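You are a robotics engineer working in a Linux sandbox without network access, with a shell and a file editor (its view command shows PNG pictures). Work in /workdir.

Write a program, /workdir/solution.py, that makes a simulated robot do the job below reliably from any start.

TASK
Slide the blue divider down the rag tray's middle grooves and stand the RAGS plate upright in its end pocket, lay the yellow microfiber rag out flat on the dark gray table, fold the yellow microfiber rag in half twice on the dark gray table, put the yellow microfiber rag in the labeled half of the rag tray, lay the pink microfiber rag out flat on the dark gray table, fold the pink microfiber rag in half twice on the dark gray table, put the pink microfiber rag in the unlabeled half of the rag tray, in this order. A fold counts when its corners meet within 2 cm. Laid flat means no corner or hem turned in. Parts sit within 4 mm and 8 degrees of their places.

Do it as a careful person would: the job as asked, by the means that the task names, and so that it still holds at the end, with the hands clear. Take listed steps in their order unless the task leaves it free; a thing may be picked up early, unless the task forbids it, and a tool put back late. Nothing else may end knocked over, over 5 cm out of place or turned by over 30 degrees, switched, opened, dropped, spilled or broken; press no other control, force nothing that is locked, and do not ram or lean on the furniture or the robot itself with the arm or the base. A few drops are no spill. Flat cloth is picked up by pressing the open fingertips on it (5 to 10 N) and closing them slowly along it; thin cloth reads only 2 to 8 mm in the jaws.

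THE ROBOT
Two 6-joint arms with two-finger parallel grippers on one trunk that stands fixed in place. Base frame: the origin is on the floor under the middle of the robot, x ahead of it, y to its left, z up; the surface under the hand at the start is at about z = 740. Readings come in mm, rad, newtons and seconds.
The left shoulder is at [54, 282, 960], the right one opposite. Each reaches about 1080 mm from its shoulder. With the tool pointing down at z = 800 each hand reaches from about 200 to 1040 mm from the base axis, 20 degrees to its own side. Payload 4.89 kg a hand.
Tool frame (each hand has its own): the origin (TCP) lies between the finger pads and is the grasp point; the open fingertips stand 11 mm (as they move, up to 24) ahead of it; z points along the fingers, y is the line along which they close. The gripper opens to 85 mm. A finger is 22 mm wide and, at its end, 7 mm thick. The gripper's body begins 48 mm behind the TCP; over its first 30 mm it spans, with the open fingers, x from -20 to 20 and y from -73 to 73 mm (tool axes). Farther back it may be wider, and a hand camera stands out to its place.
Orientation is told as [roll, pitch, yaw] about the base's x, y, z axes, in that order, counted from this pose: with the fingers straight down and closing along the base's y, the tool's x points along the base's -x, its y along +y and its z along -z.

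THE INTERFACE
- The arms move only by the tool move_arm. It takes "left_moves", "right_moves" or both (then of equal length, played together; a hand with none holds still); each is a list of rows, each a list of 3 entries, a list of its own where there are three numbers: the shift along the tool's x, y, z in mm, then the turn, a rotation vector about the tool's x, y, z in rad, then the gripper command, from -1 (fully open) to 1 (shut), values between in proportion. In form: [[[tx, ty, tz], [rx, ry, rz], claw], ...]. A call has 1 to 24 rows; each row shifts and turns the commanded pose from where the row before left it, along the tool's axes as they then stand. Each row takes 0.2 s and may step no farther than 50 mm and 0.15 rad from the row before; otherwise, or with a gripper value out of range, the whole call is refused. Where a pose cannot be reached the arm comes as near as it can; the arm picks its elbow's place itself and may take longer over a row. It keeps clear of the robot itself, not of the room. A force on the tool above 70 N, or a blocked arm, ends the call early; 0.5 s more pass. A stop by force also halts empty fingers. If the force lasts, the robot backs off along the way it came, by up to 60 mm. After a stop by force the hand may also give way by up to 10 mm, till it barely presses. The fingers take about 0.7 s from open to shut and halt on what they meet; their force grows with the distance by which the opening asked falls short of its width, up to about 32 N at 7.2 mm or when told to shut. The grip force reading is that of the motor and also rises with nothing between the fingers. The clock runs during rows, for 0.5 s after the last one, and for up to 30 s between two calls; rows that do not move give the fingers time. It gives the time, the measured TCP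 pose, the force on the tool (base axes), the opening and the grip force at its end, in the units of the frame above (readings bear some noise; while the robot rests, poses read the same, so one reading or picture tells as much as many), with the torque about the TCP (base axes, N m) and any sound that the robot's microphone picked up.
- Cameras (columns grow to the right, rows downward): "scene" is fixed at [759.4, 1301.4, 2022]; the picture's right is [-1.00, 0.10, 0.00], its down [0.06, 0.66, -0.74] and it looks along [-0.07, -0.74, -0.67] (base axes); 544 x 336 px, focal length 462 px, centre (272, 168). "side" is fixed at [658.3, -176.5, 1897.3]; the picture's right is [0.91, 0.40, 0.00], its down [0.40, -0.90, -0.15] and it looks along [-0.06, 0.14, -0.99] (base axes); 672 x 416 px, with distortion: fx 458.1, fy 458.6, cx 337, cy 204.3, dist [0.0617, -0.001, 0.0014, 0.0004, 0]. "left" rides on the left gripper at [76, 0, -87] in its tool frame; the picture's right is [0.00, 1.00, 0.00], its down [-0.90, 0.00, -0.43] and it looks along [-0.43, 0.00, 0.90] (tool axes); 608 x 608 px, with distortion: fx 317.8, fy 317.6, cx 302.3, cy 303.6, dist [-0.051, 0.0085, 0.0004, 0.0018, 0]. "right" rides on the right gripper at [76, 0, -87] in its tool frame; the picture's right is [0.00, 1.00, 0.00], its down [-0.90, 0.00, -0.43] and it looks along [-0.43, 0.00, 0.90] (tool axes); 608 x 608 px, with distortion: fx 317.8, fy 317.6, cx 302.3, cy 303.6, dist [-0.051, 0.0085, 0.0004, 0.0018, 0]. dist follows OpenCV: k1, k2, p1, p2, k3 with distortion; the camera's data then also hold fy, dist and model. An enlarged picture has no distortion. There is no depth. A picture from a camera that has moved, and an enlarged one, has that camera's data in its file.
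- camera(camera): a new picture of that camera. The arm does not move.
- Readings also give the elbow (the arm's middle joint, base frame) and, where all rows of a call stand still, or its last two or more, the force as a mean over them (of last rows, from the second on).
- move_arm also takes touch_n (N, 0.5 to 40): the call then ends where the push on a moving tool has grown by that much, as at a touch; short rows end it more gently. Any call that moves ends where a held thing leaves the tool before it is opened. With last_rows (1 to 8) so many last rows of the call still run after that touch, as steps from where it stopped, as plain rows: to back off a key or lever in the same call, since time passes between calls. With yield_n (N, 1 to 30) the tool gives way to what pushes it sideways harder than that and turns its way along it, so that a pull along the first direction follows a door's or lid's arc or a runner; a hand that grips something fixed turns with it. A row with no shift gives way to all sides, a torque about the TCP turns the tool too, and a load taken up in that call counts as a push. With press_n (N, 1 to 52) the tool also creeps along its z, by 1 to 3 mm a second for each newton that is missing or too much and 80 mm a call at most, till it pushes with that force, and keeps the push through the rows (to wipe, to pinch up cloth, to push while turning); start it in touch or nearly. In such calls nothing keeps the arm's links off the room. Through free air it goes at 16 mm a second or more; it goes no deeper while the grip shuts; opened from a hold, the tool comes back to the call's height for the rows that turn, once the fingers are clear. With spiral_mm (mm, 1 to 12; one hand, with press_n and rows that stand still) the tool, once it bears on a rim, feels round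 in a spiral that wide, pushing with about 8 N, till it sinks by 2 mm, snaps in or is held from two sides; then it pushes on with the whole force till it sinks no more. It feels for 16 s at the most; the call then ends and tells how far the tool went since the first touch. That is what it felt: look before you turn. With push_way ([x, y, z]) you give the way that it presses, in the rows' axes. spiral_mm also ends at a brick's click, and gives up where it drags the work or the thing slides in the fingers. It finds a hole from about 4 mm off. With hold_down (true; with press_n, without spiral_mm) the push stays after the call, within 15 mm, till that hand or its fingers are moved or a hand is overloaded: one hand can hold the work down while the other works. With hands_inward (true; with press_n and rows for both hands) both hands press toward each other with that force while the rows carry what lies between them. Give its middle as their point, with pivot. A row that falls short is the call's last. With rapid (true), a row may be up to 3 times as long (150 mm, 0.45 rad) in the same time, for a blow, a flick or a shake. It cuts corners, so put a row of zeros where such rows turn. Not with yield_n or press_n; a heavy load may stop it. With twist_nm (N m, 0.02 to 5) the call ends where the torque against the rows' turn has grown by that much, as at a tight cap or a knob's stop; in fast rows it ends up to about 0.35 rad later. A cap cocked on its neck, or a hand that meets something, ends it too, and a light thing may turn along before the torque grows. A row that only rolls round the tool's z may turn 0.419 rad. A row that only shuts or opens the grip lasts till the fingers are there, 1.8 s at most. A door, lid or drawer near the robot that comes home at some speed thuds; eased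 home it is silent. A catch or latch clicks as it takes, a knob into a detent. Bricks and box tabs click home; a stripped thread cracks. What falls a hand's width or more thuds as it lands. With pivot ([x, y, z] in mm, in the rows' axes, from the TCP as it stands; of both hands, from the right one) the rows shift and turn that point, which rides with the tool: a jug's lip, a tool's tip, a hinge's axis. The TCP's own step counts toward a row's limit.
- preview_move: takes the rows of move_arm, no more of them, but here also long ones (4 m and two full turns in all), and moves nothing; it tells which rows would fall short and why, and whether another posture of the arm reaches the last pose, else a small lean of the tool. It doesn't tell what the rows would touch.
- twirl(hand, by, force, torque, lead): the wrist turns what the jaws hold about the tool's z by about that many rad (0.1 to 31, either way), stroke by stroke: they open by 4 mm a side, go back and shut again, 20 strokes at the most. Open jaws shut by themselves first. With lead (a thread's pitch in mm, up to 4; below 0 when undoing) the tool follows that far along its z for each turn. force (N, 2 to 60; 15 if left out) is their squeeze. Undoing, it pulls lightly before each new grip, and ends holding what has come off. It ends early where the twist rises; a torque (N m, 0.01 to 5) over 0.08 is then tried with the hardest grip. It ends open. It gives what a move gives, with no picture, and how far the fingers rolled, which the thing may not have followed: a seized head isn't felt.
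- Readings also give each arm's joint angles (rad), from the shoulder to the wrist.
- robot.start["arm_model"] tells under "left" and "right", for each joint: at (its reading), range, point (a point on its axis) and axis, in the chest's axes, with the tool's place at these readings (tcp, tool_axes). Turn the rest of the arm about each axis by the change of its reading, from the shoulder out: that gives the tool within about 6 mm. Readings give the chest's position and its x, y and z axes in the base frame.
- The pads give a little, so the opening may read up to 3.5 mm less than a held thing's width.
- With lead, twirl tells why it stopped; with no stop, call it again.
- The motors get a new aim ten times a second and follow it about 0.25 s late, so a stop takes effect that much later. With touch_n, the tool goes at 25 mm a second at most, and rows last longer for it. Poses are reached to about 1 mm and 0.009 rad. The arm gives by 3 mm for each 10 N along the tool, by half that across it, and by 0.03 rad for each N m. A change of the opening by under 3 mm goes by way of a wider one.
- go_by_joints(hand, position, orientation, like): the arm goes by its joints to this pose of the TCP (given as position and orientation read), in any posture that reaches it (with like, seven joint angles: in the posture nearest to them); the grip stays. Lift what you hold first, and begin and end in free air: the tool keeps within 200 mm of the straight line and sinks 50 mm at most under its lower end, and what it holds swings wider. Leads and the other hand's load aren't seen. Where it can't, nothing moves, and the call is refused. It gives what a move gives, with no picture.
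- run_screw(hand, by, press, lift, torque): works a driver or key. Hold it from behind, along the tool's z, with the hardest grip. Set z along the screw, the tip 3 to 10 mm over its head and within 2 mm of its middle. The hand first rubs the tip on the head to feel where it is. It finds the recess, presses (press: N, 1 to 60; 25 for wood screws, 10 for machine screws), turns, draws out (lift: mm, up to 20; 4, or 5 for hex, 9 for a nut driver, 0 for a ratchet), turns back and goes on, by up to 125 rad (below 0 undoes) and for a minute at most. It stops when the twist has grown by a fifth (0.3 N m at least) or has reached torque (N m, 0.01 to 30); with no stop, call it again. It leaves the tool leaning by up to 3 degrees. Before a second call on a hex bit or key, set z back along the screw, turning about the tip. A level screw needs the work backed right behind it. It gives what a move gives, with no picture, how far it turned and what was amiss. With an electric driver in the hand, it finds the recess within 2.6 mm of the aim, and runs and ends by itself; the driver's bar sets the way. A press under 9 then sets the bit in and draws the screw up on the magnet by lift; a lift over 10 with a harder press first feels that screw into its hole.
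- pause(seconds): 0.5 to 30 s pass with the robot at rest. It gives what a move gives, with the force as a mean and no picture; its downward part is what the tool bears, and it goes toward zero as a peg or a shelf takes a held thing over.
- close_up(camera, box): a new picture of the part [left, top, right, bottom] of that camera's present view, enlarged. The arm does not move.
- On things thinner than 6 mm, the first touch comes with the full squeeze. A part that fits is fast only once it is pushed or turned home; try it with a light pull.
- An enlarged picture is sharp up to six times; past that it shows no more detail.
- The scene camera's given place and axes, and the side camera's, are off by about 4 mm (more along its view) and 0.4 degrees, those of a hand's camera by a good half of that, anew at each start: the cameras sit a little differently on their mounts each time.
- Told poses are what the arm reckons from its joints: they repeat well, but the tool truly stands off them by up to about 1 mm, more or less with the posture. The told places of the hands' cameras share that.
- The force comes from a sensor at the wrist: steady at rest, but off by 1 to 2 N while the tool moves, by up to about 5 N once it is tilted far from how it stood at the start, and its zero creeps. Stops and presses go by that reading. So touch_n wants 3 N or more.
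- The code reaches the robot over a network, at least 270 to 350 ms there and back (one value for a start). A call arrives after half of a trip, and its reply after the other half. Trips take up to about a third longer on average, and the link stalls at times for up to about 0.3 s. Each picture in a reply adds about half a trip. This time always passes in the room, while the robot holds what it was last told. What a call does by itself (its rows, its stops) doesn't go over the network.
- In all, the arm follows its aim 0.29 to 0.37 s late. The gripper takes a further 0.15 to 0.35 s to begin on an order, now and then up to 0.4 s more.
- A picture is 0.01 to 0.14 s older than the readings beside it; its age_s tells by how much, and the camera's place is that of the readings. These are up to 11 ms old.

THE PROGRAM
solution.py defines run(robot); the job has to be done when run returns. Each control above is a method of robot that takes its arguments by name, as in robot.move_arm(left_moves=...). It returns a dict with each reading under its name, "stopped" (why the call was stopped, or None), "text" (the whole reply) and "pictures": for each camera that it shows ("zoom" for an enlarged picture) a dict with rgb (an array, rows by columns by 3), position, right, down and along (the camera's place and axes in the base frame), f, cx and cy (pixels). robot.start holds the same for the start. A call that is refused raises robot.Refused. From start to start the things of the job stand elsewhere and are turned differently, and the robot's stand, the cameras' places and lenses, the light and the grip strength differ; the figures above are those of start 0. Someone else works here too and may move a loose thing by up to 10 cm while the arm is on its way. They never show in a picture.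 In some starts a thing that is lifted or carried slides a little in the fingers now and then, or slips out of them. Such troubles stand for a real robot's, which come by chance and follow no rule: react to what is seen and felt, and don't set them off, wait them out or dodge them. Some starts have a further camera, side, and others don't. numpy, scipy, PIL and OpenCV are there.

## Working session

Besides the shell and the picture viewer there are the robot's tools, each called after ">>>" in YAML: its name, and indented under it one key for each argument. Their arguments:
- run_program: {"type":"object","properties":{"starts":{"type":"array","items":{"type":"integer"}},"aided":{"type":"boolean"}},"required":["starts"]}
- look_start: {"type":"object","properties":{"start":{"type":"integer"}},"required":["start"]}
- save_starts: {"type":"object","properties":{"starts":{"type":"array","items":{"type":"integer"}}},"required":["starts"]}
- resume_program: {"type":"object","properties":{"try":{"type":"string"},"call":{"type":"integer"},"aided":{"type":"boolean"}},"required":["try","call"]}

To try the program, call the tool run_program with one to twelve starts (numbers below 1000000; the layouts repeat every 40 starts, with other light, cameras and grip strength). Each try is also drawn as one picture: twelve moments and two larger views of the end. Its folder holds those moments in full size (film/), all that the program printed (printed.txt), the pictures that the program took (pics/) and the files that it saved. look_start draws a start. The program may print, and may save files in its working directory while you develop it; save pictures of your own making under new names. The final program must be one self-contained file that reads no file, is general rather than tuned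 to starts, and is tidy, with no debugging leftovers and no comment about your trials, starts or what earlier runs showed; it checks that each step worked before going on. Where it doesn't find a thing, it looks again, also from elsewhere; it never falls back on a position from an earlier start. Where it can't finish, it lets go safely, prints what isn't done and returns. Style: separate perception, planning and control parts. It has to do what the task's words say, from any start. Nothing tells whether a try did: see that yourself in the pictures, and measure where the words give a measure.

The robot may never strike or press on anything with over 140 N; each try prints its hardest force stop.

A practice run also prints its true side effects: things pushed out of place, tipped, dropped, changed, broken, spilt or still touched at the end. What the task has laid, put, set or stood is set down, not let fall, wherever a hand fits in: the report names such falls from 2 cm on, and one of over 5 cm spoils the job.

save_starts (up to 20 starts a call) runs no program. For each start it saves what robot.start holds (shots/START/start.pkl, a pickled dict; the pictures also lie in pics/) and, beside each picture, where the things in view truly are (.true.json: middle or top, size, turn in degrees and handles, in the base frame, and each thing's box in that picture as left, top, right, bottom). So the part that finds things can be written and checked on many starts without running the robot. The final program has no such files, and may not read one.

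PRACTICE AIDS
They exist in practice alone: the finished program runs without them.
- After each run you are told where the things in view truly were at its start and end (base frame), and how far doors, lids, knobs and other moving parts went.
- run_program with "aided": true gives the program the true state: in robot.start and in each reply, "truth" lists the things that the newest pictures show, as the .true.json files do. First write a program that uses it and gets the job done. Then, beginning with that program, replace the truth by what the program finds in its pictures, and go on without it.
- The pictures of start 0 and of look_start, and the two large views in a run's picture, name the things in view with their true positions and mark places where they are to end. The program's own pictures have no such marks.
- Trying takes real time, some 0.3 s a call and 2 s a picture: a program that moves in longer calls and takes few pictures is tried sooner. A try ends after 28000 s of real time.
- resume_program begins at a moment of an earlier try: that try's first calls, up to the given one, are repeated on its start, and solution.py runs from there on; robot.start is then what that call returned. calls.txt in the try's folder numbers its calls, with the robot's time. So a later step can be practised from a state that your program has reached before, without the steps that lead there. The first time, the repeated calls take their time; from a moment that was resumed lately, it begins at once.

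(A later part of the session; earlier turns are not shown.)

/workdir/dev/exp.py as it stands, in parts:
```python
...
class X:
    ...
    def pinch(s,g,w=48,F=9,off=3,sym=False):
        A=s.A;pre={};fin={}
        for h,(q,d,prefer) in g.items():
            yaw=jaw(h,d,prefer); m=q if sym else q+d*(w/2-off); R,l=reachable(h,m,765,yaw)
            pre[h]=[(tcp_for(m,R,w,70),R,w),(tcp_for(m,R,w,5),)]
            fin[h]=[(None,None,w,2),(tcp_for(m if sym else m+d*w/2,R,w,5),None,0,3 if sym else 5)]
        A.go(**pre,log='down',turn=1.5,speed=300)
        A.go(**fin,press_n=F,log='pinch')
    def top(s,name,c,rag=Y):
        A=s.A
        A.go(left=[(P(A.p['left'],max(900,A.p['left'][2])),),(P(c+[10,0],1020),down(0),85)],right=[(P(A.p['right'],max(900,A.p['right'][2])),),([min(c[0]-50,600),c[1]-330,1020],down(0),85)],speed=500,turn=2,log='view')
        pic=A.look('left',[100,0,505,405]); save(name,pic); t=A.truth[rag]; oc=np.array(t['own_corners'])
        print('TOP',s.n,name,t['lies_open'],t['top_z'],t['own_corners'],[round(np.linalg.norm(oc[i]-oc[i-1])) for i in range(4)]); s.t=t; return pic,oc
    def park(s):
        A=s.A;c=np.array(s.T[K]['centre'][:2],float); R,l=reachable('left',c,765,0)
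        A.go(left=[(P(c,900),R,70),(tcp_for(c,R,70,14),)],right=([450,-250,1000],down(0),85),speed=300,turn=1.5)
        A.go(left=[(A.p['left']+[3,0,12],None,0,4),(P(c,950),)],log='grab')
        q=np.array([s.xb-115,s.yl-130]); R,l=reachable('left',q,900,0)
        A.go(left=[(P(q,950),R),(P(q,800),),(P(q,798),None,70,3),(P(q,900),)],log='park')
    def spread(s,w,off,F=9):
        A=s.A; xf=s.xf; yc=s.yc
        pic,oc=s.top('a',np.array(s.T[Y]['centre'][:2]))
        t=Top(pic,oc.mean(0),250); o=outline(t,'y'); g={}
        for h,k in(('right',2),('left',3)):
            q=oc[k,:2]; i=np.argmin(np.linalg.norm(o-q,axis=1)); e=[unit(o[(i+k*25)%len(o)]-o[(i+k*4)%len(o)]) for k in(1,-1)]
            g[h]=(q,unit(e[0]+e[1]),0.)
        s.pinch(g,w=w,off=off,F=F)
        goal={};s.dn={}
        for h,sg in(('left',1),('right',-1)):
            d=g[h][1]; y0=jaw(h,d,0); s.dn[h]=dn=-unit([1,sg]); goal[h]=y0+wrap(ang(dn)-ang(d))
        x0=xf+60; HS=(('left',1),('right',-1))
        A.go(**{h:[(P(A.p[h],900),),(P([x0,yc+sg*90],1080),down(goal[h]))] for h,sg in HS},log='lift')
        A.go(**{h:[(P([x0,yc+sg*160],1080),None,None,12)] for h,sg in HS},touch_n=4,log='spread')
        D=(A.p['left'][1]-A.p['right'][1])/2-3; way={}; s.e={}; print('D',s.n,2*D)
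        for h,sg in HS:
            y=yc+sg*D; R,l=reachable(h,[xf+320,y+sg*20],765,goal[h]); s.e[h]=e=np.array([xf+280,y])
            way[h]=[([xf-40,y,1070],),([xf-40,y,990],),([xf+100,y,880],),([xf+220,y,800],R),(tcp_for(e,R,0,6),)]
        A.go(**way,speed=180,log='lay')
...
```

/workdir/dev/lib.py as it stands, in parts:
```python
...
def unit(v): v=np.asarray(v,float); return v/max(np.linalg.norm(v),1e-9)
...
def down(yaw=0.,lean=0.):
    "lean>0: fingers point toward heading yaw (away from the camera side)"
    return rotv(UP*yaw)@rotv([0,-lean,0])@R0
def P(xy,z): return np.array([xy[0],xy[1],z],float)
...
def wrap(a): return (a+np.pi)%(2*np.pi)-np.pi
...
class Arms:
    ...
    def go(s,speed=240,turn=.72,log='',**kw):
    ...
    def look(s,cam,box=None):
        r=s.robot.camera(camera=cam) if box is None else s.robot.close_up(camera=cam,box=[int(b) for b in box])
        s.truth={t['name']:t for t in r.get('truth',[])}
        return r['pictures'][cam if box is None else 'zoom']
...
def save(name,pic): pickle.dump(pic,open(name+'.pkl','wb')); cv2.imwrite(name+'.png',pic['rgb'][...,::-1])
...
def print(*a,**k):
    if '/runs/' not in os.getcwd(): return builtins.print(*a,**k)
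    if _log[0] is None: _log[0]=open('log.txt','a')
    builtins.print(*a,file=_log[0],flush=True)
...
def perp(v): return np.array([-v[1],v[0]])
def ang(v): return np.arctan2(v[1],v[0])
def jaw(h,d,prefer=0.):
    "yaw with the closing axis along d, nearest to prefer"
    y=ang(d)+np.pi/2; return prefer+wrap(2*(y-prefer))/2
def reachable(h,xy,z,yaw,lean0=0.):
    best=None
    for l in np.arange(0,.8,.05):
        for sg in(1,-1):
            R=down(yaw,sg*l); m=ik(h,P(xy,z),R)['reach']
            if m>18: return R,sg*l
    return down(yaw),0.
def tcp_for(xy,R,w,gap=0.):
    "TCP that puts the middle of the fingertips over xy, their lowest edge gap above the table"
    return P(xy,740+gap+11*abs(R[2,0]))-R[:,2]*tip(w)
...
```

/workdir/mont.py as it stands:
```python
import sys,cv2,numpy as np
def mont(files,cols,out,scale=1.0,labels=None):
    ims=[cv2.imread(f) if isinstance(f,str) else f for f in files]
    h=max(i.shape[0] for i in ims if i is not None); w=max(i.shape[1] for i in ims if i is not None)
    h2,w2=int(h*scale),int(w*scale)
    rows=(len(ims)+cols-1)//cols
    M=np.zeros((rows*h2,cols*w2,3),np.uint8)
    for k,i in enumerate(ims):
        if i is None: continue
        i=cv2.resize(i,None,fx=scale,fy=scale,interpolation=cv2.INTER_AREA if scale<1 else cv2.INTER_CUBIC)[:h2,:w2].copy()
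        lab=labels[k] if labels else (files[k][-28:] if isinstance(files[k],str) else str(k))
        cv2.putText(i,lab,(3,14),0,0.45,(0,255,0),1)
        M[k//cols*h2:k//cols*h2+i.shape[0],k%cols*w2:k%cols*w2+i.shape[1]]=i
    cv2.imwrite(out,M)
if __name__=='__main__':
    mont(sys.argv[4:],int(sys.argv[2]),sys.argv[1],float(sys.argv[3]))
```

View /workdir/v/a.png

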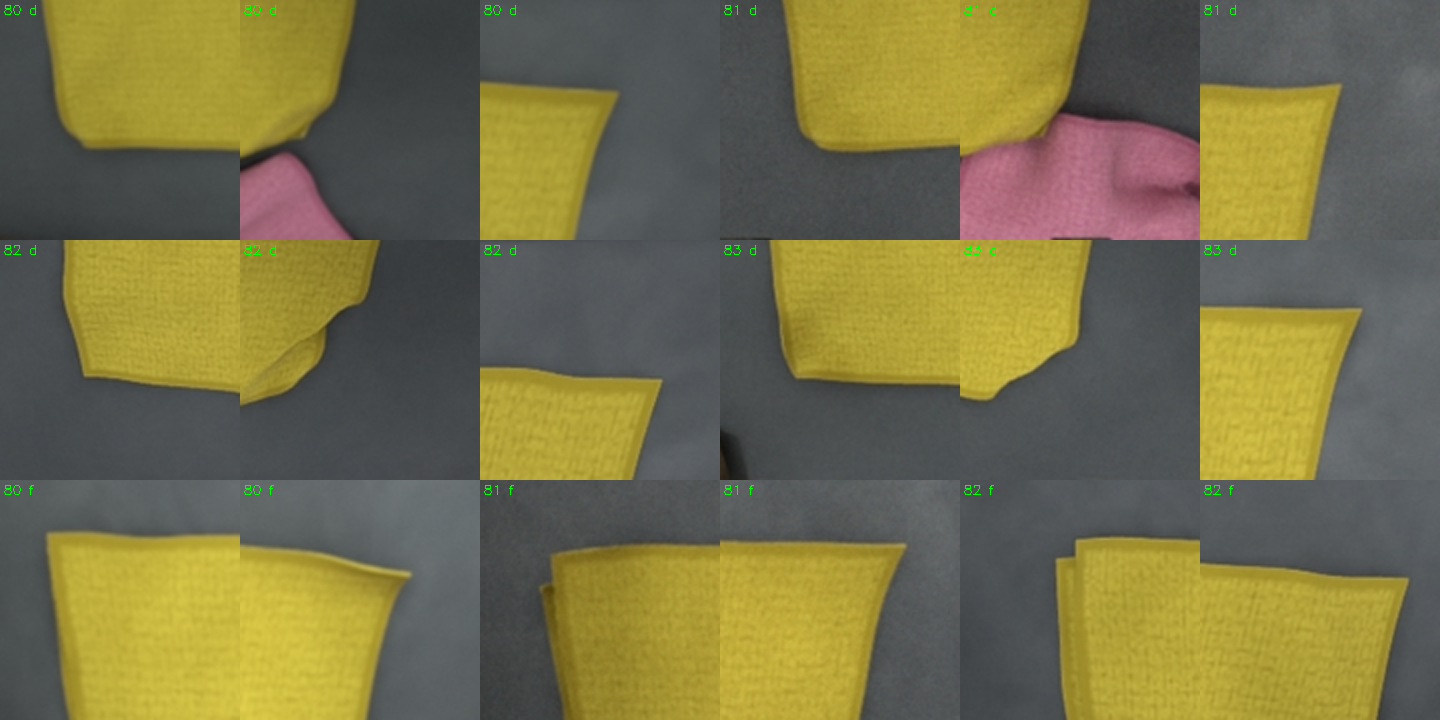

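```bash
cd /workdir; python3 - <<'E'
import pickle
s=pickle.load(open('shots/0/start.pkl','rb'))
for j in s['arm_model']['right']['joints'] if 'joints' in s['arm_model']['right'] else []: print(j)
print({k:v for k,v in s['arm_model']['right'].items() if k!='joints'})
t=open('dev/exp.py').read()
t=t.replace("""        A.go(left=[(P(c,900),R,70),(tcp_for(c,R,70,14),)],right=([450,-250,1000],down(0),85),speed=300,turn=1.5)
        A.go(left=[(A.p['left']+[3,0,12],None,0,4),(P(c,950),)],log='grab')
""","""        A.go(left=[(P(c,900),R,60),(tcp_for(c,R,60,8),)],right=([450,-250,1000],down(0),85),speed=300,turn=1.5)
        A.go(left=[(None,None,60,2),(A.p['left']+[4,0,4],None,0,3)],press_n=8); A.go(left=(P(c,950),),log='grab')
""")
t=t.replace("g[h]=(q,unit(e[0]+e[1]),0.)","d=unit(e[0]+e[1]); sg=1 if h=='left' else -1; g[h]=(q,d,-sg*np.pi/4-wrap(ang(-unit([1,sg]))-ang(d)))")
t=t.replace("y0=jaw(h,d,0);","y0=jaw(h,d,g[h][2]);")
t+='''
    def peek(s,name,hands=('left','right')):
        for h in hands: save(name+h[0],s.A.look(h,[180,300,430,550]))
    def zrelease(s,k,hgt,F,name=None,w1=36):
        "k>0: knock inward, k<0: knock outward and come back"
        A=s.A; a={};b={};c={}
        for h,dn in s.dn.items():
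            R=A.R[h]; e=s.e[h]; T=lambda m,w,g:(tcp_for(e+dn*(m+w/2),R,w,g),None,w)
            if k>0: a[h]=[T(0,w1,4)+(4,),T(0,w1,hgt)+(2,)]; b[h]=[T(k*.7,w1,hgt)+(2,),T(k,w1,6)+(2,)]
            else: a[h]=[T(-w1,w1,4)+(4,),T(-w1,w1,hgt)+(2,)]; b[h]=[T(-w1-18,w1,hgt)+(2,),T(-w1-18,w1,30),T(k,w1,30),T(k,w1,6)+(2,)]
            c[h]=[T(k,w1,6)+(3,)]+[T(k+w1-w,w,6)+(2,) for w in(52,68,84)]+[T(k+w1-84,84,6)+(1,)]
        A.go(**a,log='open')
        if name: s.peek(name+'1')
        A.go(**b,log='knock')
        if name: s.peek(name+'2')
        A.go(**c,press_n=F,log='unpinch')
        A.go(**{h:[(A.p[h]+[0,0,40],)] for h in s.dn},log='up')
    def flip(s,oc,w,F,off=3):
        "pinch the near corners, lay face down over the edge"
        A=s.A; xf=s.xf; yc=s.yc; HS=(('left',1),('right',-1))
        near=sorted(oc[np.argsort(oc[:,0])[:2],:2],key=lambda p:p[1]); v=unit(near[1]-near[0]); u=-perp(v)
        s.pinch({h:(near[sg>0],unit(u-sg*v),sg*np.pi/4-np.pi*(sg>0)+np.pi*(sg<0)) for h,sg in HS},w=w,F=F,off=off)
        x0=xf+60; Rg={h:down(-sg*np.pi/4) for h,sg in HS}
        A.go(**{h:[(P(A.p[h],850),),(P([x0,yc+sg*100],1080),down(-sg*np.pi*.75))] for h,sg in HS},log='lift')
        A.go(**{h:[(P([x0,yc+sg*160],1080),None,None,12)] for h,sg in HS},touch_n=4,log='spread')
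        D=(A.p['left'][1]-A.p['right'][1])/2-3; way={}; s.e={}; print('D',s.n,2*D)
        for h,sg in HS:
            y=yc+sg*D; R,l=reachable(h,[xf+320,y+sg*20],765,-sg*np.pi/4); s.e[h]=e=np.array([xf+290,y]); s.dn[h]=-unit([1,sg])
            way[h]=[([xf-40,y,1070],),([xf-40,y,990],),([xf+100,y,880],),([xf+220,y,800],R),(tcp_for(e,R,0,6),)]
        A.go(**way,speed=180,log='lay')
'''
open('dev/exp.py','w').write(t)
E
cat > solution.py <<'E'
import sys; sys.path.insert(0,'/workdir/dev')
from exp import *
from lib import print
def run(robot):
    s=X(robot); A=s.A; n=s.n; v=s.var
    k,hgt,F=[(12,8,8),(18,13,8),(14,10,4),(14,10,14)][v%4]
    s.park(); s.spread(48,3); s.zrelease(k,hgt,F,'z')
    pic,oc=s.top('d',s.C)
    if s.t['lies_open']<.85: return
    w,Fp=[(46,9),(38,12),(32,14),(26,16)][v%4]
    s.flip(oc,w,Fp); s.zrelease(-[6,3,3,2][v%4],10,8,'y')
    pic,oc=s.top('e',s.C)
E
```

```text
{'at': [0.25098, 0.21153, 0.0, 1.63886, 1.85075, 1.5701, 0.25098], 'range': [[-2.96706, 2.96706], [-1.65806, 1.95477], [0.0, 0.0], [0.03491, 2.86234], [-1.15192, 4.76475], [-2.96706, 2.96706], [-3.05433, 3.05433]], 'point': [[60.0, -420.0, 0.0], [25.7, -286.3, 0.0], [25.7, -286.3, 0.0], [144.7, -391.1, 415.5], [509.7, -297.5, 307.3], [478.2, -174.5, 307.3], [575.0, -149.6, 207.3]], 'axis': [[0.0, 0.0, 1.0], [-0.2483, 0.9687, 0.0], [0.0, 0.0, 0.0], [-0.2483, 0.9687, 0.0], [0.2483, -0.9687, 0.0], [-0.9687, -0.2483, -0.0003], [0.0001, 0.0007, -1.0]], 'slides': [False, False, False, False, False, False, False], 'tcp': [575.1, -149.5, 65.3], 'tool_axes': [[-1.0, 0.0, -0.0001], [0.0, 1.0, 0.0007], [0.0001, 0.0007, -1.0]]}
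```

>>> run_program:
  starts: [0,2,9,40,42,49,80,82,89,120,122,129]
  aided: true

```text
start 0: the program ran to its end; ended at 86 s after 37 calls; force stops 0; side effects: none; picture: runs/008_start0/film.png
truly, at the start (base frame, mm): rag tray middle [617.0, -273.0, 765.0], turned -9.0 degrees; tray divider middle [838.0, 7.0, 775.0], turned -99.0 degrees; label plate middle [794.0, 13.0, 775.0], turned -99.0 degrees; yellow microfiber rag middle [556.0, 321.0, 761.0], its own corners [[596.0, 382.0, 741.0], [510.0, 313.0, 748.0], [464.0, 215.0, 741.0], [642.0, 342.0, 744.0]], 31% lying open; dark gray table top [700.0, -5.0, 740.0], turned -90.0 degrees; labeled half of the rag tray top [602.0, -363.0, 743.0], turned -9.0 degrees; pink microfiber rag middle [807.0, 263.0, 764.0], its own corners [[825.0, 380.0, 741.0], [810.0, 277.0, 741.0], [911.0, 203.0, 761.0], [759.0, 257.0, 741.0]], 27% lying open; unlabeled half of the rag tray top [634.0, -174.0, 743.0], turned -9.0 degrees; divider holder middle [816.0, 10.0, 754.0], turned -99.0 degrees
truly, at the end (base frame, mm): rag tray middle [617.0, -273.0, 765.0], turned -9.0 degrees; tray divider middle [838.0, 7.0, 775.0], turned -99.0 degrees; label plate middle [794.0, 13.0, 775.0], turned -99.0 degrees; yellow microfiber rag middle [611.0, 135.0, 741.0], its own corners [[768.0, 267.0, 743.0], [742.0, -25.0, 750.0], [452.0, 2.0, 746.0], [485.0, 282.0, 741.0]], 100% lying open; dark gray table top [700.0, -5.0, 740.0], turned -90.0 degrees; labeled half of the rag tray top [602.0, -363.0, 743.0], turned -9.0 degrees; pink microfiber rag middle [873.0, 468.0, 761.0], its own corners [[918.0, 560.0, 743.0], [844.0, 464.0, 741.0], [977.0, 438.0, 741.0], [822.0, 443.0, 741.0]], 21%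 lying open; unlabeled half of the rag tray top [634.0, -174.0, 743.0], turned -9.0 degrees; divider holder middle [816.0, 10.0, 754.0], turned -99.0 degrees

start 2: the program ran to its end; ended at 81 s after 37 calls; force stops 0; side effects: none; picture: runs/008_start2/film.png
truly, at the start (base frame, mm): rag tray middle [715.0, -385.0, 765.0], turned -33.0 degrees; tray divider middle [869.0, -21.0, 775.0], turned -83.0 degrees; label plate middle [825.0, -26.0, 775.0], turned -83.0 degrees; yellow microfiber rag middle [539.0, 327.0, 760.0], its own corners [[536.0, 416.0, 741.0], [493.0, 324.0, 741.0], [516.0, 176.0, 741.0], [589.0, 387.0, 742.0]], 30% lying open; dark gray table top [700.0, -5.0, 740.0], turned -90.0 degrees; labeled half of the rag tray top [665.0, -462.0, 743.0], turned -33.0 degrees; pink microfiber rag middle [835.0, 343.0, 762.0], its own corners [[784.0, 451.0, 741.0], [821.0, 342.0, 741.0], [956.0, 310.0, 745.0], [775.0, 317.0, 741.0]], 24% lying open; unlabeled half of the rag tray top [769.0, -300.0, 743.0], turned -33.0 degrees
truly, at the end (base frame, mm): rag tray middle [715.0, -385.0, 765.0], turned -33.0 degrees; tray divider middle [869.0, -21.0, 775.0], turned -83.0 degrees; label plate middle [825.0, -26.0, 775.0], turned -83.0 degrees; yellow microfiber rag middle [600.0, 94.0, 741.0], its own corners [[749.0, 244.0, 741.0], [734.0, -38.0, 752.0], [455.0, -54.0, 748.0], [461.0, 229.0, 760.0]], 100% lying open; dark gray table top [700.0, -5.0, 740.0], turned -90.0 degrees; labeled half of the rag tray top [665.0, -462.0, 743.0], turned -33.0 degrees; pink microfiber rag middle [872.0, 471.0, 761.0], its own corners [[827.0, 518.0, 741.0], [860.0, 460.0, 741.0], [979.0, 496.0, 741.0], [825.0, 452.0, 744.0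]], 19% lying open; unlabeled half of the rag tray top [769.0, -300.0, 743.0], turned -33.0 degrees; divider holder middle [847.0, -24.0, 754.0], turned -83.0 degrees

start 9: the program ran to its end; ended at 80 s after 37 calls; force stops 0; side effects: none; picture: runs/008_start9/film.png
truly, at the start (base frame, mm): rag tray middle [669.0, -468.0, 765.0], turned -10.0 degrees; tray divider middle [738.0, -119.0, 775.0], turned -75.0 degrees; label plate middle [695.0, -131.0, 775.0], turned -75.0 degrees; yellow microfiber rag middle [529.0, 298.0, 756.0], its own corners [[520.0, 374.0, 741.0], [487.0, 282.0, 741.0], [580.0, 147.0, 741.0], [563.0, 379.0, 742.0]], 33% lying open; dark gray table top [650.0, -55.0, 740.0], turned -90.0 degrees; labeled half of the rag tray top [654.0, -558.0, 743.0], turned -10.0 degrees; pink microfiber rag middle [746.0, 198.0, 762.0], its own corners [[785.0, 298.0, 741.0], [743.0, 197.0, 741.0], [828.0, 130.0, 741.0], [640.0, 183.0, 743.0]], 26% lying open; unlabeled half of the rag tray top [685.0, -369.0, 743.0], turned -10.0 degrees; divider holder middle [717.0, -125.0, 754.0], turned -75.0 degrees
truly, at the end (base frame, mm): rag tray middle [669.0, -468.0, 765.0], turned -10.0 degrees; tray divider middle [738.0, -119.0, 775.0], turned -75.0 degrees; label plate middle [695.0, -131.0, 775.0], turned -75.0 degrees; yellow microfiber rag middle [499.0, 42.0, 747.0], its own corners [[478.0, 199.0, 741.0], [664.0, 23.0, 757.0], [449.0, 131.0, 741.0], [428.0, -25.0, 741.0]], 54% lying open; dark gray table top [650.0, -55.0, 740.0], turned -90.0 degrees; labeled half of the rag tray top [654.0, -558.0, 743.0], turned -10.0 degrees; pink microfiber rag middle [823.0, 427.0, 766.0], its own corners [[871.0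, 499.0, 741.0], [829.0, 412.0, 742.0], [914.0, 418.0, 741.0], [762.0, 448.0, 741.0]], 18% lying open; unlabeled half of the rag tray top [685.0, -369.0, 743.0], turned -10.0 degrees; divider holder middle [717.0, -125.0, 754.0], turned -75.0 degrees

start 40: the program ran to its end; ended at 89 s after 37 calls; force stops 0; side effects: none; picture: runs/008_start40/film.png
truly, at the start (base frame, mm): rag tray middle [617.0, -273.0, 765.0], turned -9.0 degrees; tray divider middle [838.0, 7.0, 775.0], turned -99.0 degrees; label plate middle [794.0, 13.0, 775.0], turned -99.0 degrees; yellow microfiber rag middle [556.0, 321.0, 761.0], its own corners [[596.0, 382.0, 741.0], [510.0, 313.0, 748.0], [464.0, 215.0, 741.0], [642.0, 342.0, 744.0]], 31% lying open; dark gray table top [700.0, -5.0, 740.0], turned -90.0 degrees; labeled half of the rag tray top [602.0, -363.0, 743.0], turned -9.0 degrees; pink microfiber rag middle [807.0, 263.0, 764.0], its own corners [[825.0, 380.0, 741.0], [810.0, 277.0, 741.0], [911.0, 203.0, 761.0], [759.0, 257.0, 741.0]], 27% lying open; unlabeled half of the rag tray top [634.0, -174.0, 743.0], turned -9.0 degrees
truly, at the end (base frame, mm): rag tray middle [617.0, -275.0, 765.0], turned -10.0 degrees; tray divider middle [838.0, 7.0, 775.0], turned -99.0 degrees; label plate middle [794.0, 13.0, 775.0], turned -99.0 degrees; yellow microfiber rag middle [532.0, 261.0, 748.0], its own corners [[723.0, 305.0, 750.0], [471.0, 278.0, 765.0], [512.0, 180.0, 744.0], [453.0, 300.0, 758.0]], 32% lying open; dark gray table top [700.0, -5.0, 740.0], turned -90.0 degrees; labeled half of the rag tray top [602.0, -365.0, 743.0], turned -10.0 degrees; pink microfiber rag middle [873.0, 468.0, 761.0], its own corners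 [[936.0, 542.0, 741.0], [844.0, 485.0, 741.0], [965.0, 467.0, 741.0], [833.0, 456.0, 741.0]], 20% lying open; unlabeled half of the rag tray top [634.0, -176.0, 743.0], turned -10.0 degrees; divider holder middle [816.0, 10.0, 754.0], turned -99.0 degrees

start 42: the program ran to its end; ended at 80 s after 37 calls; force stops 0; side effects: none; picture: runs/008_start42/film.png
truly, at the start (base frame, mm): rag tray middle [715.0, -385.0, 765.0], turned -33.0 degrees; tray divider middle [869.0, -21.0, 775.0], turned -83.0 degrees; label plate middle [825.0, -26.0, 775.0], turned -83.0 degrees; yellow microfiber rag middle [539.0, 327.0, 760.0], its own corners [[536.0, 416.0, 741.0], [493.0, 324.0, 741.0], [516.0, 176.0, 741.0], [589.0, 387.0, 742.0]], 30% lying open; dark gray table top [700.0, -5.0, 740.0], turned -90.0 degrees; labeled half of the rag tray top [665.0, -462.0, 743.0], turned -33.0 degrees; pink microfiber rag middle [835.0, 343.0, 762.0], its own corners [[784.0, 451.0, 741.0], [821.0, 342.0, 741.0], [956.0, 310.0, 745.0], [775.0, 317.0, 741.0]], 24% lying open; unlabeled half of the rag tray top [769.0, -300.0, 743.0], turned -33.0 degrees
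truly, at the end (base frame, mm): rag tray middle [715.0, -385.0, 765.0], turned -33.0 degrees; tray divider middle [869.0, -21.0, 775.0], turned -83.0 degrees; label plate middle [825.0, -26.0, 775.0], turned -83.0 degrees; yellow microfiber rag middle [589.0, 98.0, 741.0], its own corners [[738.0, 247.0, 741.0], [732.0, -41.0, 757.0], [445.0, -48.0, 749.0], [446.0, 241.0, 756.0]], 98% lying open; dark gray table top [700.0, -5.0, 740.0], turned -90.0 degrees; labeled half of the rag tray top [665.0, -462.0, 743.0], turned -33.0 degrees; pink microfiber rag middle [879.0, 485.0, 762.0], its own corners [[887.0, 522.0, 741.0], [802.0, 466.0, 765.0], [974.0, 499.0, 741.0], [830.0, 447.0, 741.0]], 18% lying open; unlabeled half of the rag tray top [769.0, -300.0, 743.0], turned -33.0 degrees; divider holder middle [847.0, -24.0, 754.0], turned -83.0 degrees

start 49: the program ran to its end; ended at 78 s after 37 calls; force stops 0; side effects: none; picture: runs/008_start49/film.png
truly, at the start (base frame, mm): rag tray middle [669.0, -468.0, 765.0], turned -10.0 degrees; tray divider middle [738.0, -119.0, 775.0], turned -75.0 degrees; label plate middle [695.0, -131.0, 775.0], turned -75.0 degrees; yellow microfiber rag middle [529.0, 298.0, 756.0], its own corners [[520.0, 374.0, 741.0], [487.0, 282.0, 741.0], [580.0, 147.0, 741.0], [563.0, 379.0, 742.0]], 33% lying open; dark gray table top [650.0, -55.0, 740.0], turned -90.0 degrees; labeled half of the rag tray top [654.0, -558.0, 743.0], turned -10.0 degrees; pink microfiber rag middle [746.0, 198.0, 762.0], its own corners [[785.0, 298.0, 741.0], [743.0, 197.0, 741.0], [828.0, 130.0, 741.0], [640.0, 183.0, 743.0]], 26% lying open; unlabeled half of the rag tray top [685.0, -369.0, 743.0], turned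 -10.0 degrees; divider holder middle [717.0, -125.0, 754.0], turned -75.0 degrees
truly, at the end (base frame, mm): rag tray middle [669.0, -468.0, 765.0], turned -10.0 degrees; tray divider middle [738.0, -119.0, 775.0], turned -75.0 degrees; label plate middle [695.0, -131.0, 775.0], turned -75.0 degrees; yellow microfiber rag middle [470.0, 40.0, 743.0], its own corners [[431.0, 60.0, 744.0], [660.0, 21.0, 750.0], [401.0, 83.0, 741.0], [329.0, 12.0, 676.0]], 53% lying open; dark gray table top [650.0, -55.0, 740.0], turned -90.0 degrees; labeled half of the rag tray top [654.0, -558.0, 743.0], turned -10.0 degrees; pink microfiber rag middle [828.0, 421.0, 765.0], its own corners [[900.0, 469.0, 741.0], [808.0, 419.0, 741.0], [905.0, 387.0, 741.0], [748.0, 435.0, 745.0]], 19% lying open; unlabeled half of the rag tray top [685.0, -369.0, 743.0], turned -10.0 degrees; divider holder middle [717.0, -125.0, 754.0], turned -75.0 degrees

start 80: the program ran to its end; ended at 80 s after 37 calls; force stops 0; side effects: none; picture: runs/008_start80/film.png
truly, at the start (base frame, mm): rag tray middle [617.0, -273.0, 765.0], turned -9.0 degrees; tray divider middle [838.0, 7.0, 775.0], turned -99.0 degrees; label plate middle [794.0, 13.0, 775.0], turned -99.0 degrees; yellow microfiber rag middle [556.0, 321.0, 761.0], its own corners [[596.0, 382.0, 741.0], [510.0, 313.0, 748.0], [464.0, 215.0, 741.0], [642.0, 342.0, 744.0]], 31% lying open; dark gray table top [700.0, -5.0, 740.0], turned -90.0 degrees; labeled half of the rag tray top [602.0, -363.0, 743.0], turned -9.0 degrees; pink microfiber rag middle [807.0, 263.0, 764.0], its own corners [[825.0, 380.0, 741.0], [810.0, 277.0, 741.0], [911.0, 203.0, 761.0], [759.0, 257.0, 741.0]], 27%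 lying open; unlabeled half of the rag tray top [634.0, -174.0, 743.0], turned -9.0 degrees
truly, at the end (base frame, mm): rag tray middle [617.0, -273.0, 765.0], turned -9.0 degrees; tray divider middle [838.0, 7.0, 775.0], turned -99.0 degrees; label plate middle [794.0, 13.0, 775.0], turned -99.0 degrees; yellow microfiber rag middle [585.0, 130.0, 741.0], its own corners [[739.0, 275.0, 742.0], [727.0, -19.0, 750.0], [436.0, -7.0, 751.0], [450.0, 272.0, 741.0]], 100% lying open; dark gray table top [700.0, -5.0, 740.0], turned -90.0 degrees; labeled half of the rag tray top [602.0, -363.0, 743.0], turned -9.0 degrees; pink microfiber rag middle [869.0, 468.0, 761.0], its own corners [[937.0, 546.0, 741.0], [878.0, 444.0, 741.0], [969.0, 421.0, 741.0], [800.0, 446.0, 741.0]], 21% lying open; unlabeled half of the rag tray top [634.0, -174.0, 743.0], turned -9.0 degrees; divider holder middle [816.0, 10.0, 754.0], turned -99.0 degrees

start 82: the program ran to its end; ended at 89 s after 37 calls; force stops 0; side effects: none; picture: runs/008_start82/film.png
truly, at the start (base frame, mm): rag tray middle [715.0, -385.0, 765.0], turned -33.0 degrees; tray divider middle [869.0, -21.0, 775.0], turned -83.0 degrees; label plate middle [825.0, -26.0, 775.0], turned -83.0 degrees; yellow microfiber rag middle [539.0, 328.0, 760.0], its own corners [[536.0, 416.0, 741.0], [493.0, 324.0, 741.0], [516.0, 176.0, 741.0], [589.0, 387.0, 742.0]], 30% lying open; dark gray table top [700.0, -5.0, 740.0], turned -90.0 degrees; labeled half of the rag tray top [666.0, -462.0, 743.0], turned -33.0 degrees; pink microfiber rag middle [834.0, 343.0, 762.0], its own corners [[784.0, 451.0, 741.0], [821.0, 343.0, 741.0], [956.0, 311.0, 745.0], [775.0, 318.0, 741.0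]], 24% lying open; unlabeled half of the rag tray top [769.0, -300.0, 743.0], turned -33.0 degrees; divider holder middle [847.0, -23.0, 754.0], turned -83.0 degrees
truly, at the end (base frame, mm): rag tray middle [715.0, -385.0, 765.0], turned -33.0 degrees; tray divider middle [869.0, -21.0, 775.0], turned -83.0 degrees; label plate middle [825.0, -26.0, 775.0], turned -83.0 degrees; yellow microfiber rag middle [551.0, -46.0, 750.0], its own corners [[491.0, -112.0, 752.0], [729.0, -67.0, 752.0], [460.0, -163.0, 750.0], [577.0, 17.0, 762.0]], 43% lying open; dark gray table top [700.0, -5.0, 740.0], turned -90.0 degrees; labeled half of the rag tray top [666.0, -462.0, 743.0], turned -33.0 degrees; pink microfiber rag middle [870.0, 473.0, 761.0], its own corners [[839.0, 540.0, 742.0], [869.0, 470.0, 741.0], [938.0, 495.0, 741.0], [822.0, 437.0, 741.0]], 17% lying open; unlabeled half of the rag tray top [769.0, -300.0, 743.0], turned -33.0 degrees; divider holder middle [847.0, -23.0, 754.0], turned -83.0 degrees

start 89: the program ran to its end; ended at 81 s after 37 calls; force stops 1, the hardest at 70 N; side effects: none; picture: runs/008_start89/film.png
truly, at the start (base frame, mm): rag tray middle [669.0, -468.0, 765.0], turned -10.0 degrees; tray divider middle [738.0, -119.0, 775.0], turned -75.0 degrees; label plate middle [695.0, -131.0, 775.0], turned -75.0 degrees; yellow microfiber rag middle [529.0, 298.0, 756.0], its own corners [[520.0, 374.0, 741.0], [487.0, 282.0, 741.0], [580.0, 147.0, 741.0], [563.0, 379.0, 742.0]], 33% lying open; dark gray table top [650.0, -55.0, 740.0], turned -90.0 degrees; labeled half of the rag tray top [654.0, -558.0, 743.0], turned -10.0 degrees; pink microfiber rag middle [746.0, 198.0, 762.0],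 its own corners [[785.0, 298.0, 741.0], [743.0, 197.0, 741.0], [828.0, 130.0, 741.0], [640.0, 183.0, 743.0]], 26% lying open; unlabeled half of the rag tray top [685.0, -369.0, 743.0], turned -10.0 degrees; divider holder middle [717.0, -125.0, 754.0], turned -75.0 degrees
truly, at the end (base frame, mm): rag tray middle [669.0, -468.0, 765.0], turned -10.0 degrees; tray divider middle [746.0, -134.0, 775.0], turned -77.0 degrees; label plate middle [703.0, -144.0, 775.0], turned -77.0 degrees; yellow microfiber rag middle [488.0, 25.0, 749.0], its own corners [[437.0, -20.0, 757.0], [648.0, 16.0, 754.0], [484.0, -5.0, 741.0], [462.0, 71.0, 741.0]], 40% lying open; dark gray table top [650.0, -55.0, 740.0], turned -90.0 degrees; labeled half of the rag tray top [654.0, -558.0, 743.0], turned -10.0 degrees; pink microfiber rag middle [821.0, 425.0, 766.0], its own corners [[892.0, 487.0, 741.0], [807.0, 418.0, 746.0], [916.0, 416.0, 741.0], [767.0, 434.0, 741.0]], 20% lying open; unlabeled half of the rag tray top [685.0, -369.0, 743.0], turned -10.0 degrees; divider holder middle [724.0, -139.0, 754.0], turned -77.0 degrees

start 120: the program ran to its end; ended at 82 s after 37 calls; force stops 0; side effects: none; picture: runs/008_start120/film.png
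truly, at the start (base frame, mm): rag tray middle [617.0, -273.0, 765.0], turned -9.0 degrees; tray divider middle [838.0, 7.0, 775.0], turned -99.0 degrees; label plate middle [794.0, 13.0, 775.0], turned -99.0 degrees; yellow microfiber rag middle [556.0, 321.0, 761.0], its own corners [[596.0, 382.0, 741.0], [510.0, 313.0, 748.0], [464.0, 215.0, 741.0], [642.0, 342.0, 744.0]], 31% lying open; dark gray table top [700.0, -5.0, 740.0], turned -90.0 degrees; labeled half of the rag tray top [602.0, -363.0, 743.0], turned -9.0 degrees; pink microfiber rag middle [807.0, 263.0, 764.0], its own corners [[825.0, 380.0, 741.0], [810.0, 277.0, 741.0], [911.0, 203.0, 761.0], [759.0, 257.0, 741.0]], 27% lying open; unlabeled half of the rag tray top [634.0, -174.0, 743.0], turned -9.0 degrees; divider holder middle [816.0, 10.0, 754.0], turned -99.0 degrees
truly, at the end (base frame, mm): rag tray middle [617.0, -273.0, 765.0], turned -9.0 degrees; tray divider middle [838.0, 7.0, 775.0], turned -99.0 degrees; label plate middle [794.0, 13.0, 775.0], turned -99.0 degrees; yellow microfiber rag middle [589.0, 138.0, 741.0], its own corners [[742.0, 283.0, 744.0], [732.0, -11.0, 750.0], [442.0, 3.0, 753.0], [452.0, 279.0, 741.0]], 100% lying open; dark gray table top [700.0, -5.0, 740.0], turned -90.0 degrees; labeled half of the rag tray top [602.0, -363.0, 743.0], turned -9.0 degrees; pink microfiber rag middle [877.0, 473.0, 763.0], its own corners [[952.0, 555.0, 741.0], [848.0, 483.0, 741.0], [967.0, 420.0, 741.0], [806.0, 454.0, 741.0]], 19% lying open; unlabeled half of the rag tray top [634.0, -174.0, 743.0], turned -9.0 degrees; divider holder middle [816.0, 10.0, 754.0], turned -99.0 degrees

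start 122: the program ran to its end; ended at 90 s after 37 calls; force stops 0; side effects: none; picture: runs/008_start122/film.png
truly, at the start (base frame, mm): rag tray middle [715.0, -385.0, 765.0], turned -33.0 degrees; tray divider middle [869.0, -21.0, 775.0], turned -83.0 degrees; label plate middle [825.0, -26.0, 775.0], turned -83.0 degrees; yellow microfiber rag middle [539.0, 327.0, 760.0], its own corners [[536.0, 416.0, 741.0], [493.0, 324.0, 741.0], [516.0, 176.0, 741.0], [589.0, 387.0, 742.0]], 30% lying open; dark gray table top [700.0, -5.0, 740.0], turned -90.0 degrees; labeled half of the rag tray top [665.0, -462.0, 743.0], turned -33.0 degrees; pink microfiber rag middle [835.0, 343.0, 762.0], its own corners [[784.0, 451.0, 741.0], [821.0, 342.0, 741.0], [956.0, 310.0, 745.0], [775.0, 317.0, 741.0]], 24% lying open; unlabeled half of the rag tray top [769.0, -300.0, 743.0], turned -33.0 degrees; divider holder middle [847.0, -24.0, 754.0], turned -83.0 degrees
truly, at the end (base frame, mm): rag tray middle [715.0, -385.0, 765.0], turned -33.0 degrees; tray divider middle [869.0, -21.0, 775.0], turned -83.0 degrees; label plate middle [825.0, -26.0, 775.0], turned -83.0 degrees; yellow microfiber rag middle [559.0, -54.0, 749.0], its own corners [[474.0, -79.0, 744.0], [721.0, -71.0, 750.0], [480.0, -54.0, 749.0], [609.0, -3.0, 741.0]], 42% lying open; dark gray table top [700.0, -5.0, 740.0], turned -90.0 degrees; labeled half of the rag tray top [665.0, -462.0, 743.0], turned -33.0 degrees; pink microfiber rag middle [876.0, 476.0, 759.0], its own corners [[867.0, 507.0, 741.0], [810.0, 450.0, 766.0], [957.0, 504.0, 741.0], [811.0, 437.0, 742.0]], 20% lying open; unlabeled half of the rag tray top [769.0, -300.0, 743.0], turned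 -33.0 degrees; divider holder middle [847.0, -24.0, 754.0], turned -83.0 degrees

start 129: the program ran to its end; ended at 79 s after 37 calls; force stops 1, the hardest at 70 N; side effects: none; picture: runs/008_start129/film.png
truly, at the start (base frame, mm): rag tray middle [669.0, -468.0, 765.0], turned -10.0 degrees; tray divider middle [738.0, -119.0, 775.0], turned -75.0 degrees; label plate middle [695.0, -131.0, 775.0], turned -75.0 degrees; yellow microfiber rag middle [529.0, 298.0, 756.0], its own corners [[520.0, 374.0, 741.0], [487.0, 282.0, 741.0], [580.0, 147.0, 741.0], [563.0, 379.0, 742.0]], 33% lying open; dark gray table top [650.0, -55.0, 740.0], turned -90.0 degrees; labeled half of the rag tray top [654.0, -558.0, 743.0], turned -10.0 degrees; pink microfiber rag middle [746.0, 198.0, 762.0], its own corners [[785.0, 298.0, 741.0], [743.0, 197.0, 741.0], [828.0, 130.0, 741.0], [640.0, 183.0, 743.0]], 26% lying open; unlabeled half of the rag tray top [685.0, -369.0, 743.0], turned -10.0 degrees; divider holder middle [717.0, -125.0, 754.0], turned -75.0 degrees
truly, at the end (base frame, mm): rag tray middle [669.0, -468.0, 765.0], turned -10.0 degrees; tray divider middle [738.0, -119.0, 775.0], turned -75.0 degrees; label plate middle [695.0, -131.0, 775.0], turned -75.0 degrees; yellow microfiber rag middle [525.0, 162.0, 741.0], its own corners [[670.0, 316.0, 741.0], [656.0, 39.0, 755.0], [381.0, 11.0, 746.0], [386.0, 297.0, 762.0]], 100% lying open; dark gray table top [650.0, -55.0, 740.0], turned -90.0 degrees; labeled half of the rag tray top [654.0, -558.0, 743.0], turned -10.0 degrees; pink microfiber rag middle [824.0, 426.0, 764.0], its own corners [[891.0, 484.0, 741.0], [813.0, 417.0, 741.0], [901.0, 404.0, 741.0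], [760.0, 437.0, 741.0]], 21% lying open; unlabeled half of the rag tray top [685.0, -369.0, 743.0], turned -10.0 degrees; divider holder middle [717.0, -125.0, 754.0], turned -75.0 degrees
```

```bash
cd /workdir; S="0 2 9 40 42 49 80 82 89 120 122 129"; python3 mont.py v/a.png 6 0.42 $(for p in d e; do for n in $S; do echo runs/008_start$n/$p.png; done; done); python3 mont.py v/b.png 8 0.32 $(for n in 0 42 89 120 129; do for p in z1l z2l z1r z2r y1l y2l y1r y2r; do echo runs/008_start$n/$p.png; done; done);  grep -h "^TOP.* [de] \|^D " runs/008*/log.txt; grep -h "stopped\|reach" runs/008*/log.txt | grep -v spread | cut -c1-250
```

```text
D 0 233.1
TOP 0 d 0.98 751.0 [[439.0, 277.0, 751.0], [434.0, -14.0, 743.0], [727.0, -23.0, 741.0], [714.0, 257.0, 749.0]] [276, 291, 293, 280]
D 0 248.40000000000003
TOP 0 e 1.0 751.0 [[768.0, 267.0, 743.0], [742.0, -25.0, 750.0], [452.0, 2.0, 746.0], [485.0, 282.0, 741.0]] [283, 293, 291, 282]
D 120 233.67997977384755
TOP 120 d 0.96 755.0 [[441.0, 280.0, 750.0], [443.0, -12.0, 743.0], [730.0, 3.0, 742.0], [719.0, 271.0, 749.0]] [278, 292, 287, 268]
D 120 264.7
TOP 120 e 1.0 753.0 [[742.0, 283.0, 744.0], [732.0, -11.0, 750.0], [442.0, 3.0, 753.0], [452.0, 279.0, 741.0]] [290, 294, 290, 276]
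D 122 246.76502017450187
TOP 122 d 0.97 764.0 [[430.0, 267.0, 744.0], [419.0, -25.0, 741.0], [702.0, -34.0, 764.0], [689.0, 223.0, 757.0]] [263, 292, 284, 257]
D 122 316.90000000000003
TOP 122 e 0.42 771.0 [[474.0, -79.0, 744.0], [721.0, -71.0, 750.0], [480.0, -54.0, 749.0], [609.0, -3.0, 741.0]] [155, 247, 242, 139]
D 129 240.5
TOP 129 d 1.0 763.0 [[372.0, 329.0, 743.0], [373.0, 36.0, 741.0], [658.0, 37.0, 763.0], [657.0, 322.0, 741.0]] [285, 293, 286, 286]
D 129 261.0
TOP 129 e 1.0 762.0 [[670.0, 316.0, 741.0], [656.0, 39.0, 755.0], [381.0, 11.0, 746.0], [386.0, 297.0, 762.0]] [285, 278, 277, 286]
D 2 248.0
TOP 2 d 0.98 760.0 [[430.0, 263.0, 744.0], [424.0, -27.0, 741.0], [711.0, -42.0, 742.0], [710.0, 234.0, 741.0]] [282, 290, 287, 276]
D 2 246.5
TOP 2 e 1.0 760.0 [[749.0, 244.0, 741.0], [734.0, -38.0, 752.0], [455.0, -54.0, 748.0], [461.0, 229.0, 760.0]] [289, 283, 279, 283]
D 40 237.0
TOP 40 d 0.99 752.0 [[456.0, 302.0, 750.0], [441.0, 10.0, 742.0], [734.0, -1.0, 744.0], [732.0, 280.0, 752.0]] [277, 292, 293, 281]
D 40 315.90000000000003
TOP 40 e 0.32 772.0 [[723.0, 305.0, 750.0], [471.0, 278.0, 765.0], [512.0, 180.0, 744.0], [453.0, 300.0, 758.0]] [270, 254, 108, 134]
D 42 245.70000000000002
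TOP 42 d 0.98 757.0 [[443.0, 279.0, 744.0], [430.0, -10.0, 741.0], [715.0, -32.0, 741.0], [722.0, 257.0, 741.0]] [280, 289, 286, 289]
D 42 252.18074760276448
TOP 42 e 0.98 757.0 [[738.0, 247.0, 741.0], [732.0, -41.0, 757.0], [445.0, -48.0, 749.0], [446.0, 241.0, 756.0]] [292, 289, 287, 289]
D 49 248.0
TOP 49 d 0.98 755.0 [[387.0, 302.0, 743.0], [417.0, 10.0, 741.0], [699.0, 35.0, 741.0], [656.0, 299.0, 743.0]] [269, 294, 283, 267]
D 49 279.2
TOP 49 e 0.53 769.0 [[431.0, 60.0, 744.0], [660.0, 21.0, 750.0], [401.0, 83.0, 741.0], [329.0, 12.0, 676.0]] [132, 232, 266, 120]
D 80 233.4
TOP 80 d 0.99 755.0 [[434.0, 283.0, 751.0], [428.0, -10.0, 742.0], [718.0, -9.0, 741.0], [707.0, 258.0, 752.0]] [274, 293, 290, 267]
D 80 267.3949702655097
TOP 80 e 1.0 752.0 [[739.0, 275.0, 742.0], [727.0, -19.0, 750.0], [436.0, -7.0, 751.0], [450.0, 272.0, 741.0]] [289, 294, 291, 280]
D 82 241.6
TOP 82 d 0.97 763.0 [[440.0, 264.0, 744.0], [431.0, -24.0, 741.0], [717.0, -38.0, 741.0], [698.0, 222.0, 761.0]] [262, 288, 286, 261]
D 82 315.6
TOP 82 e 0.43 783.0 [[491.0, -112.0, 752.0], [729.0, -67.0, 752.0], [460.0, -163.0, 750.0], [577.0, 17.0, 762.0]] [155, 242, 286, 215]
D 89 247.7
TOP 89 d 0.97 759.0 [[375.0, 328.0, 742.0], [375.0, 36.0, 741.0], [662.0, 35.0, 747.0], [644.0, 302.0, 748.0]] [270, 292, 287, 268]
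D 89 314.0
TOP 89 e 0.4 779.0 [[437.0, -20.0, 757.0], [648.0, 16.0, 754.0], [484.0, -5.0, 741.0], [462.0, 71.0, 741.0]] [96, 214, 166, 79]
D 9 251.88014918004
TOP 9 d 0.98 755.0 [[385.0, 337.0, 743.0], [381.0, 45.0, 741.0], [660.0, 32.0, 741.0], [669.0, 316.0, 741.0]] [285, 292, 279, 284]
D 9 270.90000000000003
TOP 9 e 0.54 777.0 [[478.0, 199.0, 741.0], [664.0, 23.0, 757.0], [449.0, 131.0, 741.0], [428.0, -25.0, 741.0]] [230, 257, 241, 157]
[82.4 +1.4 real 4] up n=1 l [709.4, 262.7, 775.2] F[0.3, 1.2, 0.1] w84.5 r [710.0, -3.2, 778.3] F[-0.1, -0.5, 0.2] w84.0 stopped in row 1 (right hand): the held thing left the tool; the commanded pose is now the measured one
[45.4 +1.4 real 5] up n=1 l [686.2, 241.8, 774.1] F[0.4, 0.4, -0.6] w84.0 r [686.5, 18.2, 772.1] F[0.4, -0.6, -0.3] w84.4 stopped in row 1 (left hand): the held thing left the tool; the commanded pose is now the measured one
[56.3 +1.5 real 6] lift n=7 l [448.8, 250.7, 831.3] F[1.2, 0.9, -1.6] w0.0 r [439.9, -9.2, 827.7] F[2.6, 0.7, -2.5] w2.0 stopped in row 4 (left hand): the held thing left the tool; the commanded pose is now the measured one
[86.6 +1.3 real 4] up n=1 l [706.7, 264.0, 767.8] F[-0.1, 0.2, -0.5] w84.0 r [707.0, -64.4, 771.6] F[1.7, 0.3, -1.2] w84.0 stopped in row 1 (left hand): the held thing left the tool; the commanded pose is now the measured one
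[44.7 +1.3 real 3] up n=1 l [635.9, 286.2, 777.5] F[0.6, 0.1, -1.0] w83.3 r [635.6, 55.0, 775.7] F[-0.1, -0.2, 0.1] w84.0 stopped in row 1 (left hand): the held thing left the tool; the commanded pose is now the measured one
[52.8 +2.3 real 7] pinch n=7 l [386.6, 314.1, 766.3] F[0.2, -1.0, -0.6] w1.7 r [388.3, 52.2, 765.6] F[-1.0, 0.0, 3.1] w2.0 stops so far: 1, the hardest at 70 N stopped in row 7 (left hand): the force on the tool passed its limit at 70 N (the readings
[42.9 +1.3 real 3] up n=1 l [683.1, 240.1, 774.2] F[0.6, 0.2, -0.8] w83.7 r [683.9, 18.1, 772.1] F[1.4, -0.2, -1.2] w84.0 stopped in row 1 (right hand): the held thing left the tool; the commanded pose is now the measured one
[54.8 +1.6 real 5] lift n=7 l [480.2, 273.2, 862.4] F[1.1, 1.0, -2.1] w1.9 r [469.3, 34.5, 864.4] F[2.1, -0.6, -1.5] w0.0 stopped in row 5 (right hand): the held thing left the tool; the commanded pose is now the measured one
[44.2 +1.5 real 3] up n=1 l [683.9, 214.6, 781.3] F[0.1, -0.1, -0.4] w84.6 r [682.7, -14.2, 780.5] F[0.4, 0.0, 0.2] w84.6 stopped in row 1 (left hand): the held thing left the tool; the commanded pose is now the measured one
[54.7 +1.5 real 6] lift n=7 l [458.5, 242.9, 818.6] F[-1.2, -0.4, 0.1] w0.0 r [451.7, -3.7, 822.1] F[-0.5, -0.5, -0.3] w2.6 stopped in row 4 (left hand): the held thing left the tool; the commanded pose is now the measured one
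[52.7 +2.6 real 7] pinch n=7 l [395.4, 308.8, 765.6] F[-0.6, 0.3, 1.9] w0.0 r [396.8, 57.2, 765.2] F[-1.1, -0.2, 6.3] w6.4 stops so far: 1, the hardest at 70 N stopped in row 7 (left hand): the force on the tool passed its limit at 70 N (the readings
[78.6 +1.3 real 3] up n=1 l [656.9, 332.8, 767.9] F[-1.5, -0.1, -0.2] w84.0 r [657.2, 6.4, 768.8] F[0.6, 0.1, 0.8] w84.4 stops so far: 1, the hardest at 70 N stopped in row 1 (left hand): the held thing left the tool; the commanded pose is now the me
[44.4 +1.3 real 4] up n=1 l [637.7, 291.8, 776.3] F[1.0, -0.9, 0.2] w82.5 r [638.0, 47.2, 774.3] F[-0.3, 0.6, -0.8] w84.7 stopped in row 1 (left hand): the held thing left the tool; the commanded pose is now the measured one
[76.3 +1.3 real 3] up n=1 l [660.0, 314.1, 770.1] F[1.5, -0.5, 1.0] w84.4 r [659.3, 24.8, 770.6] F[-0.5, 0.2, -0.3] w84.0 stopped in row 1 (left hand): the held thing left the tool; the commanded pose is now the measured one
```

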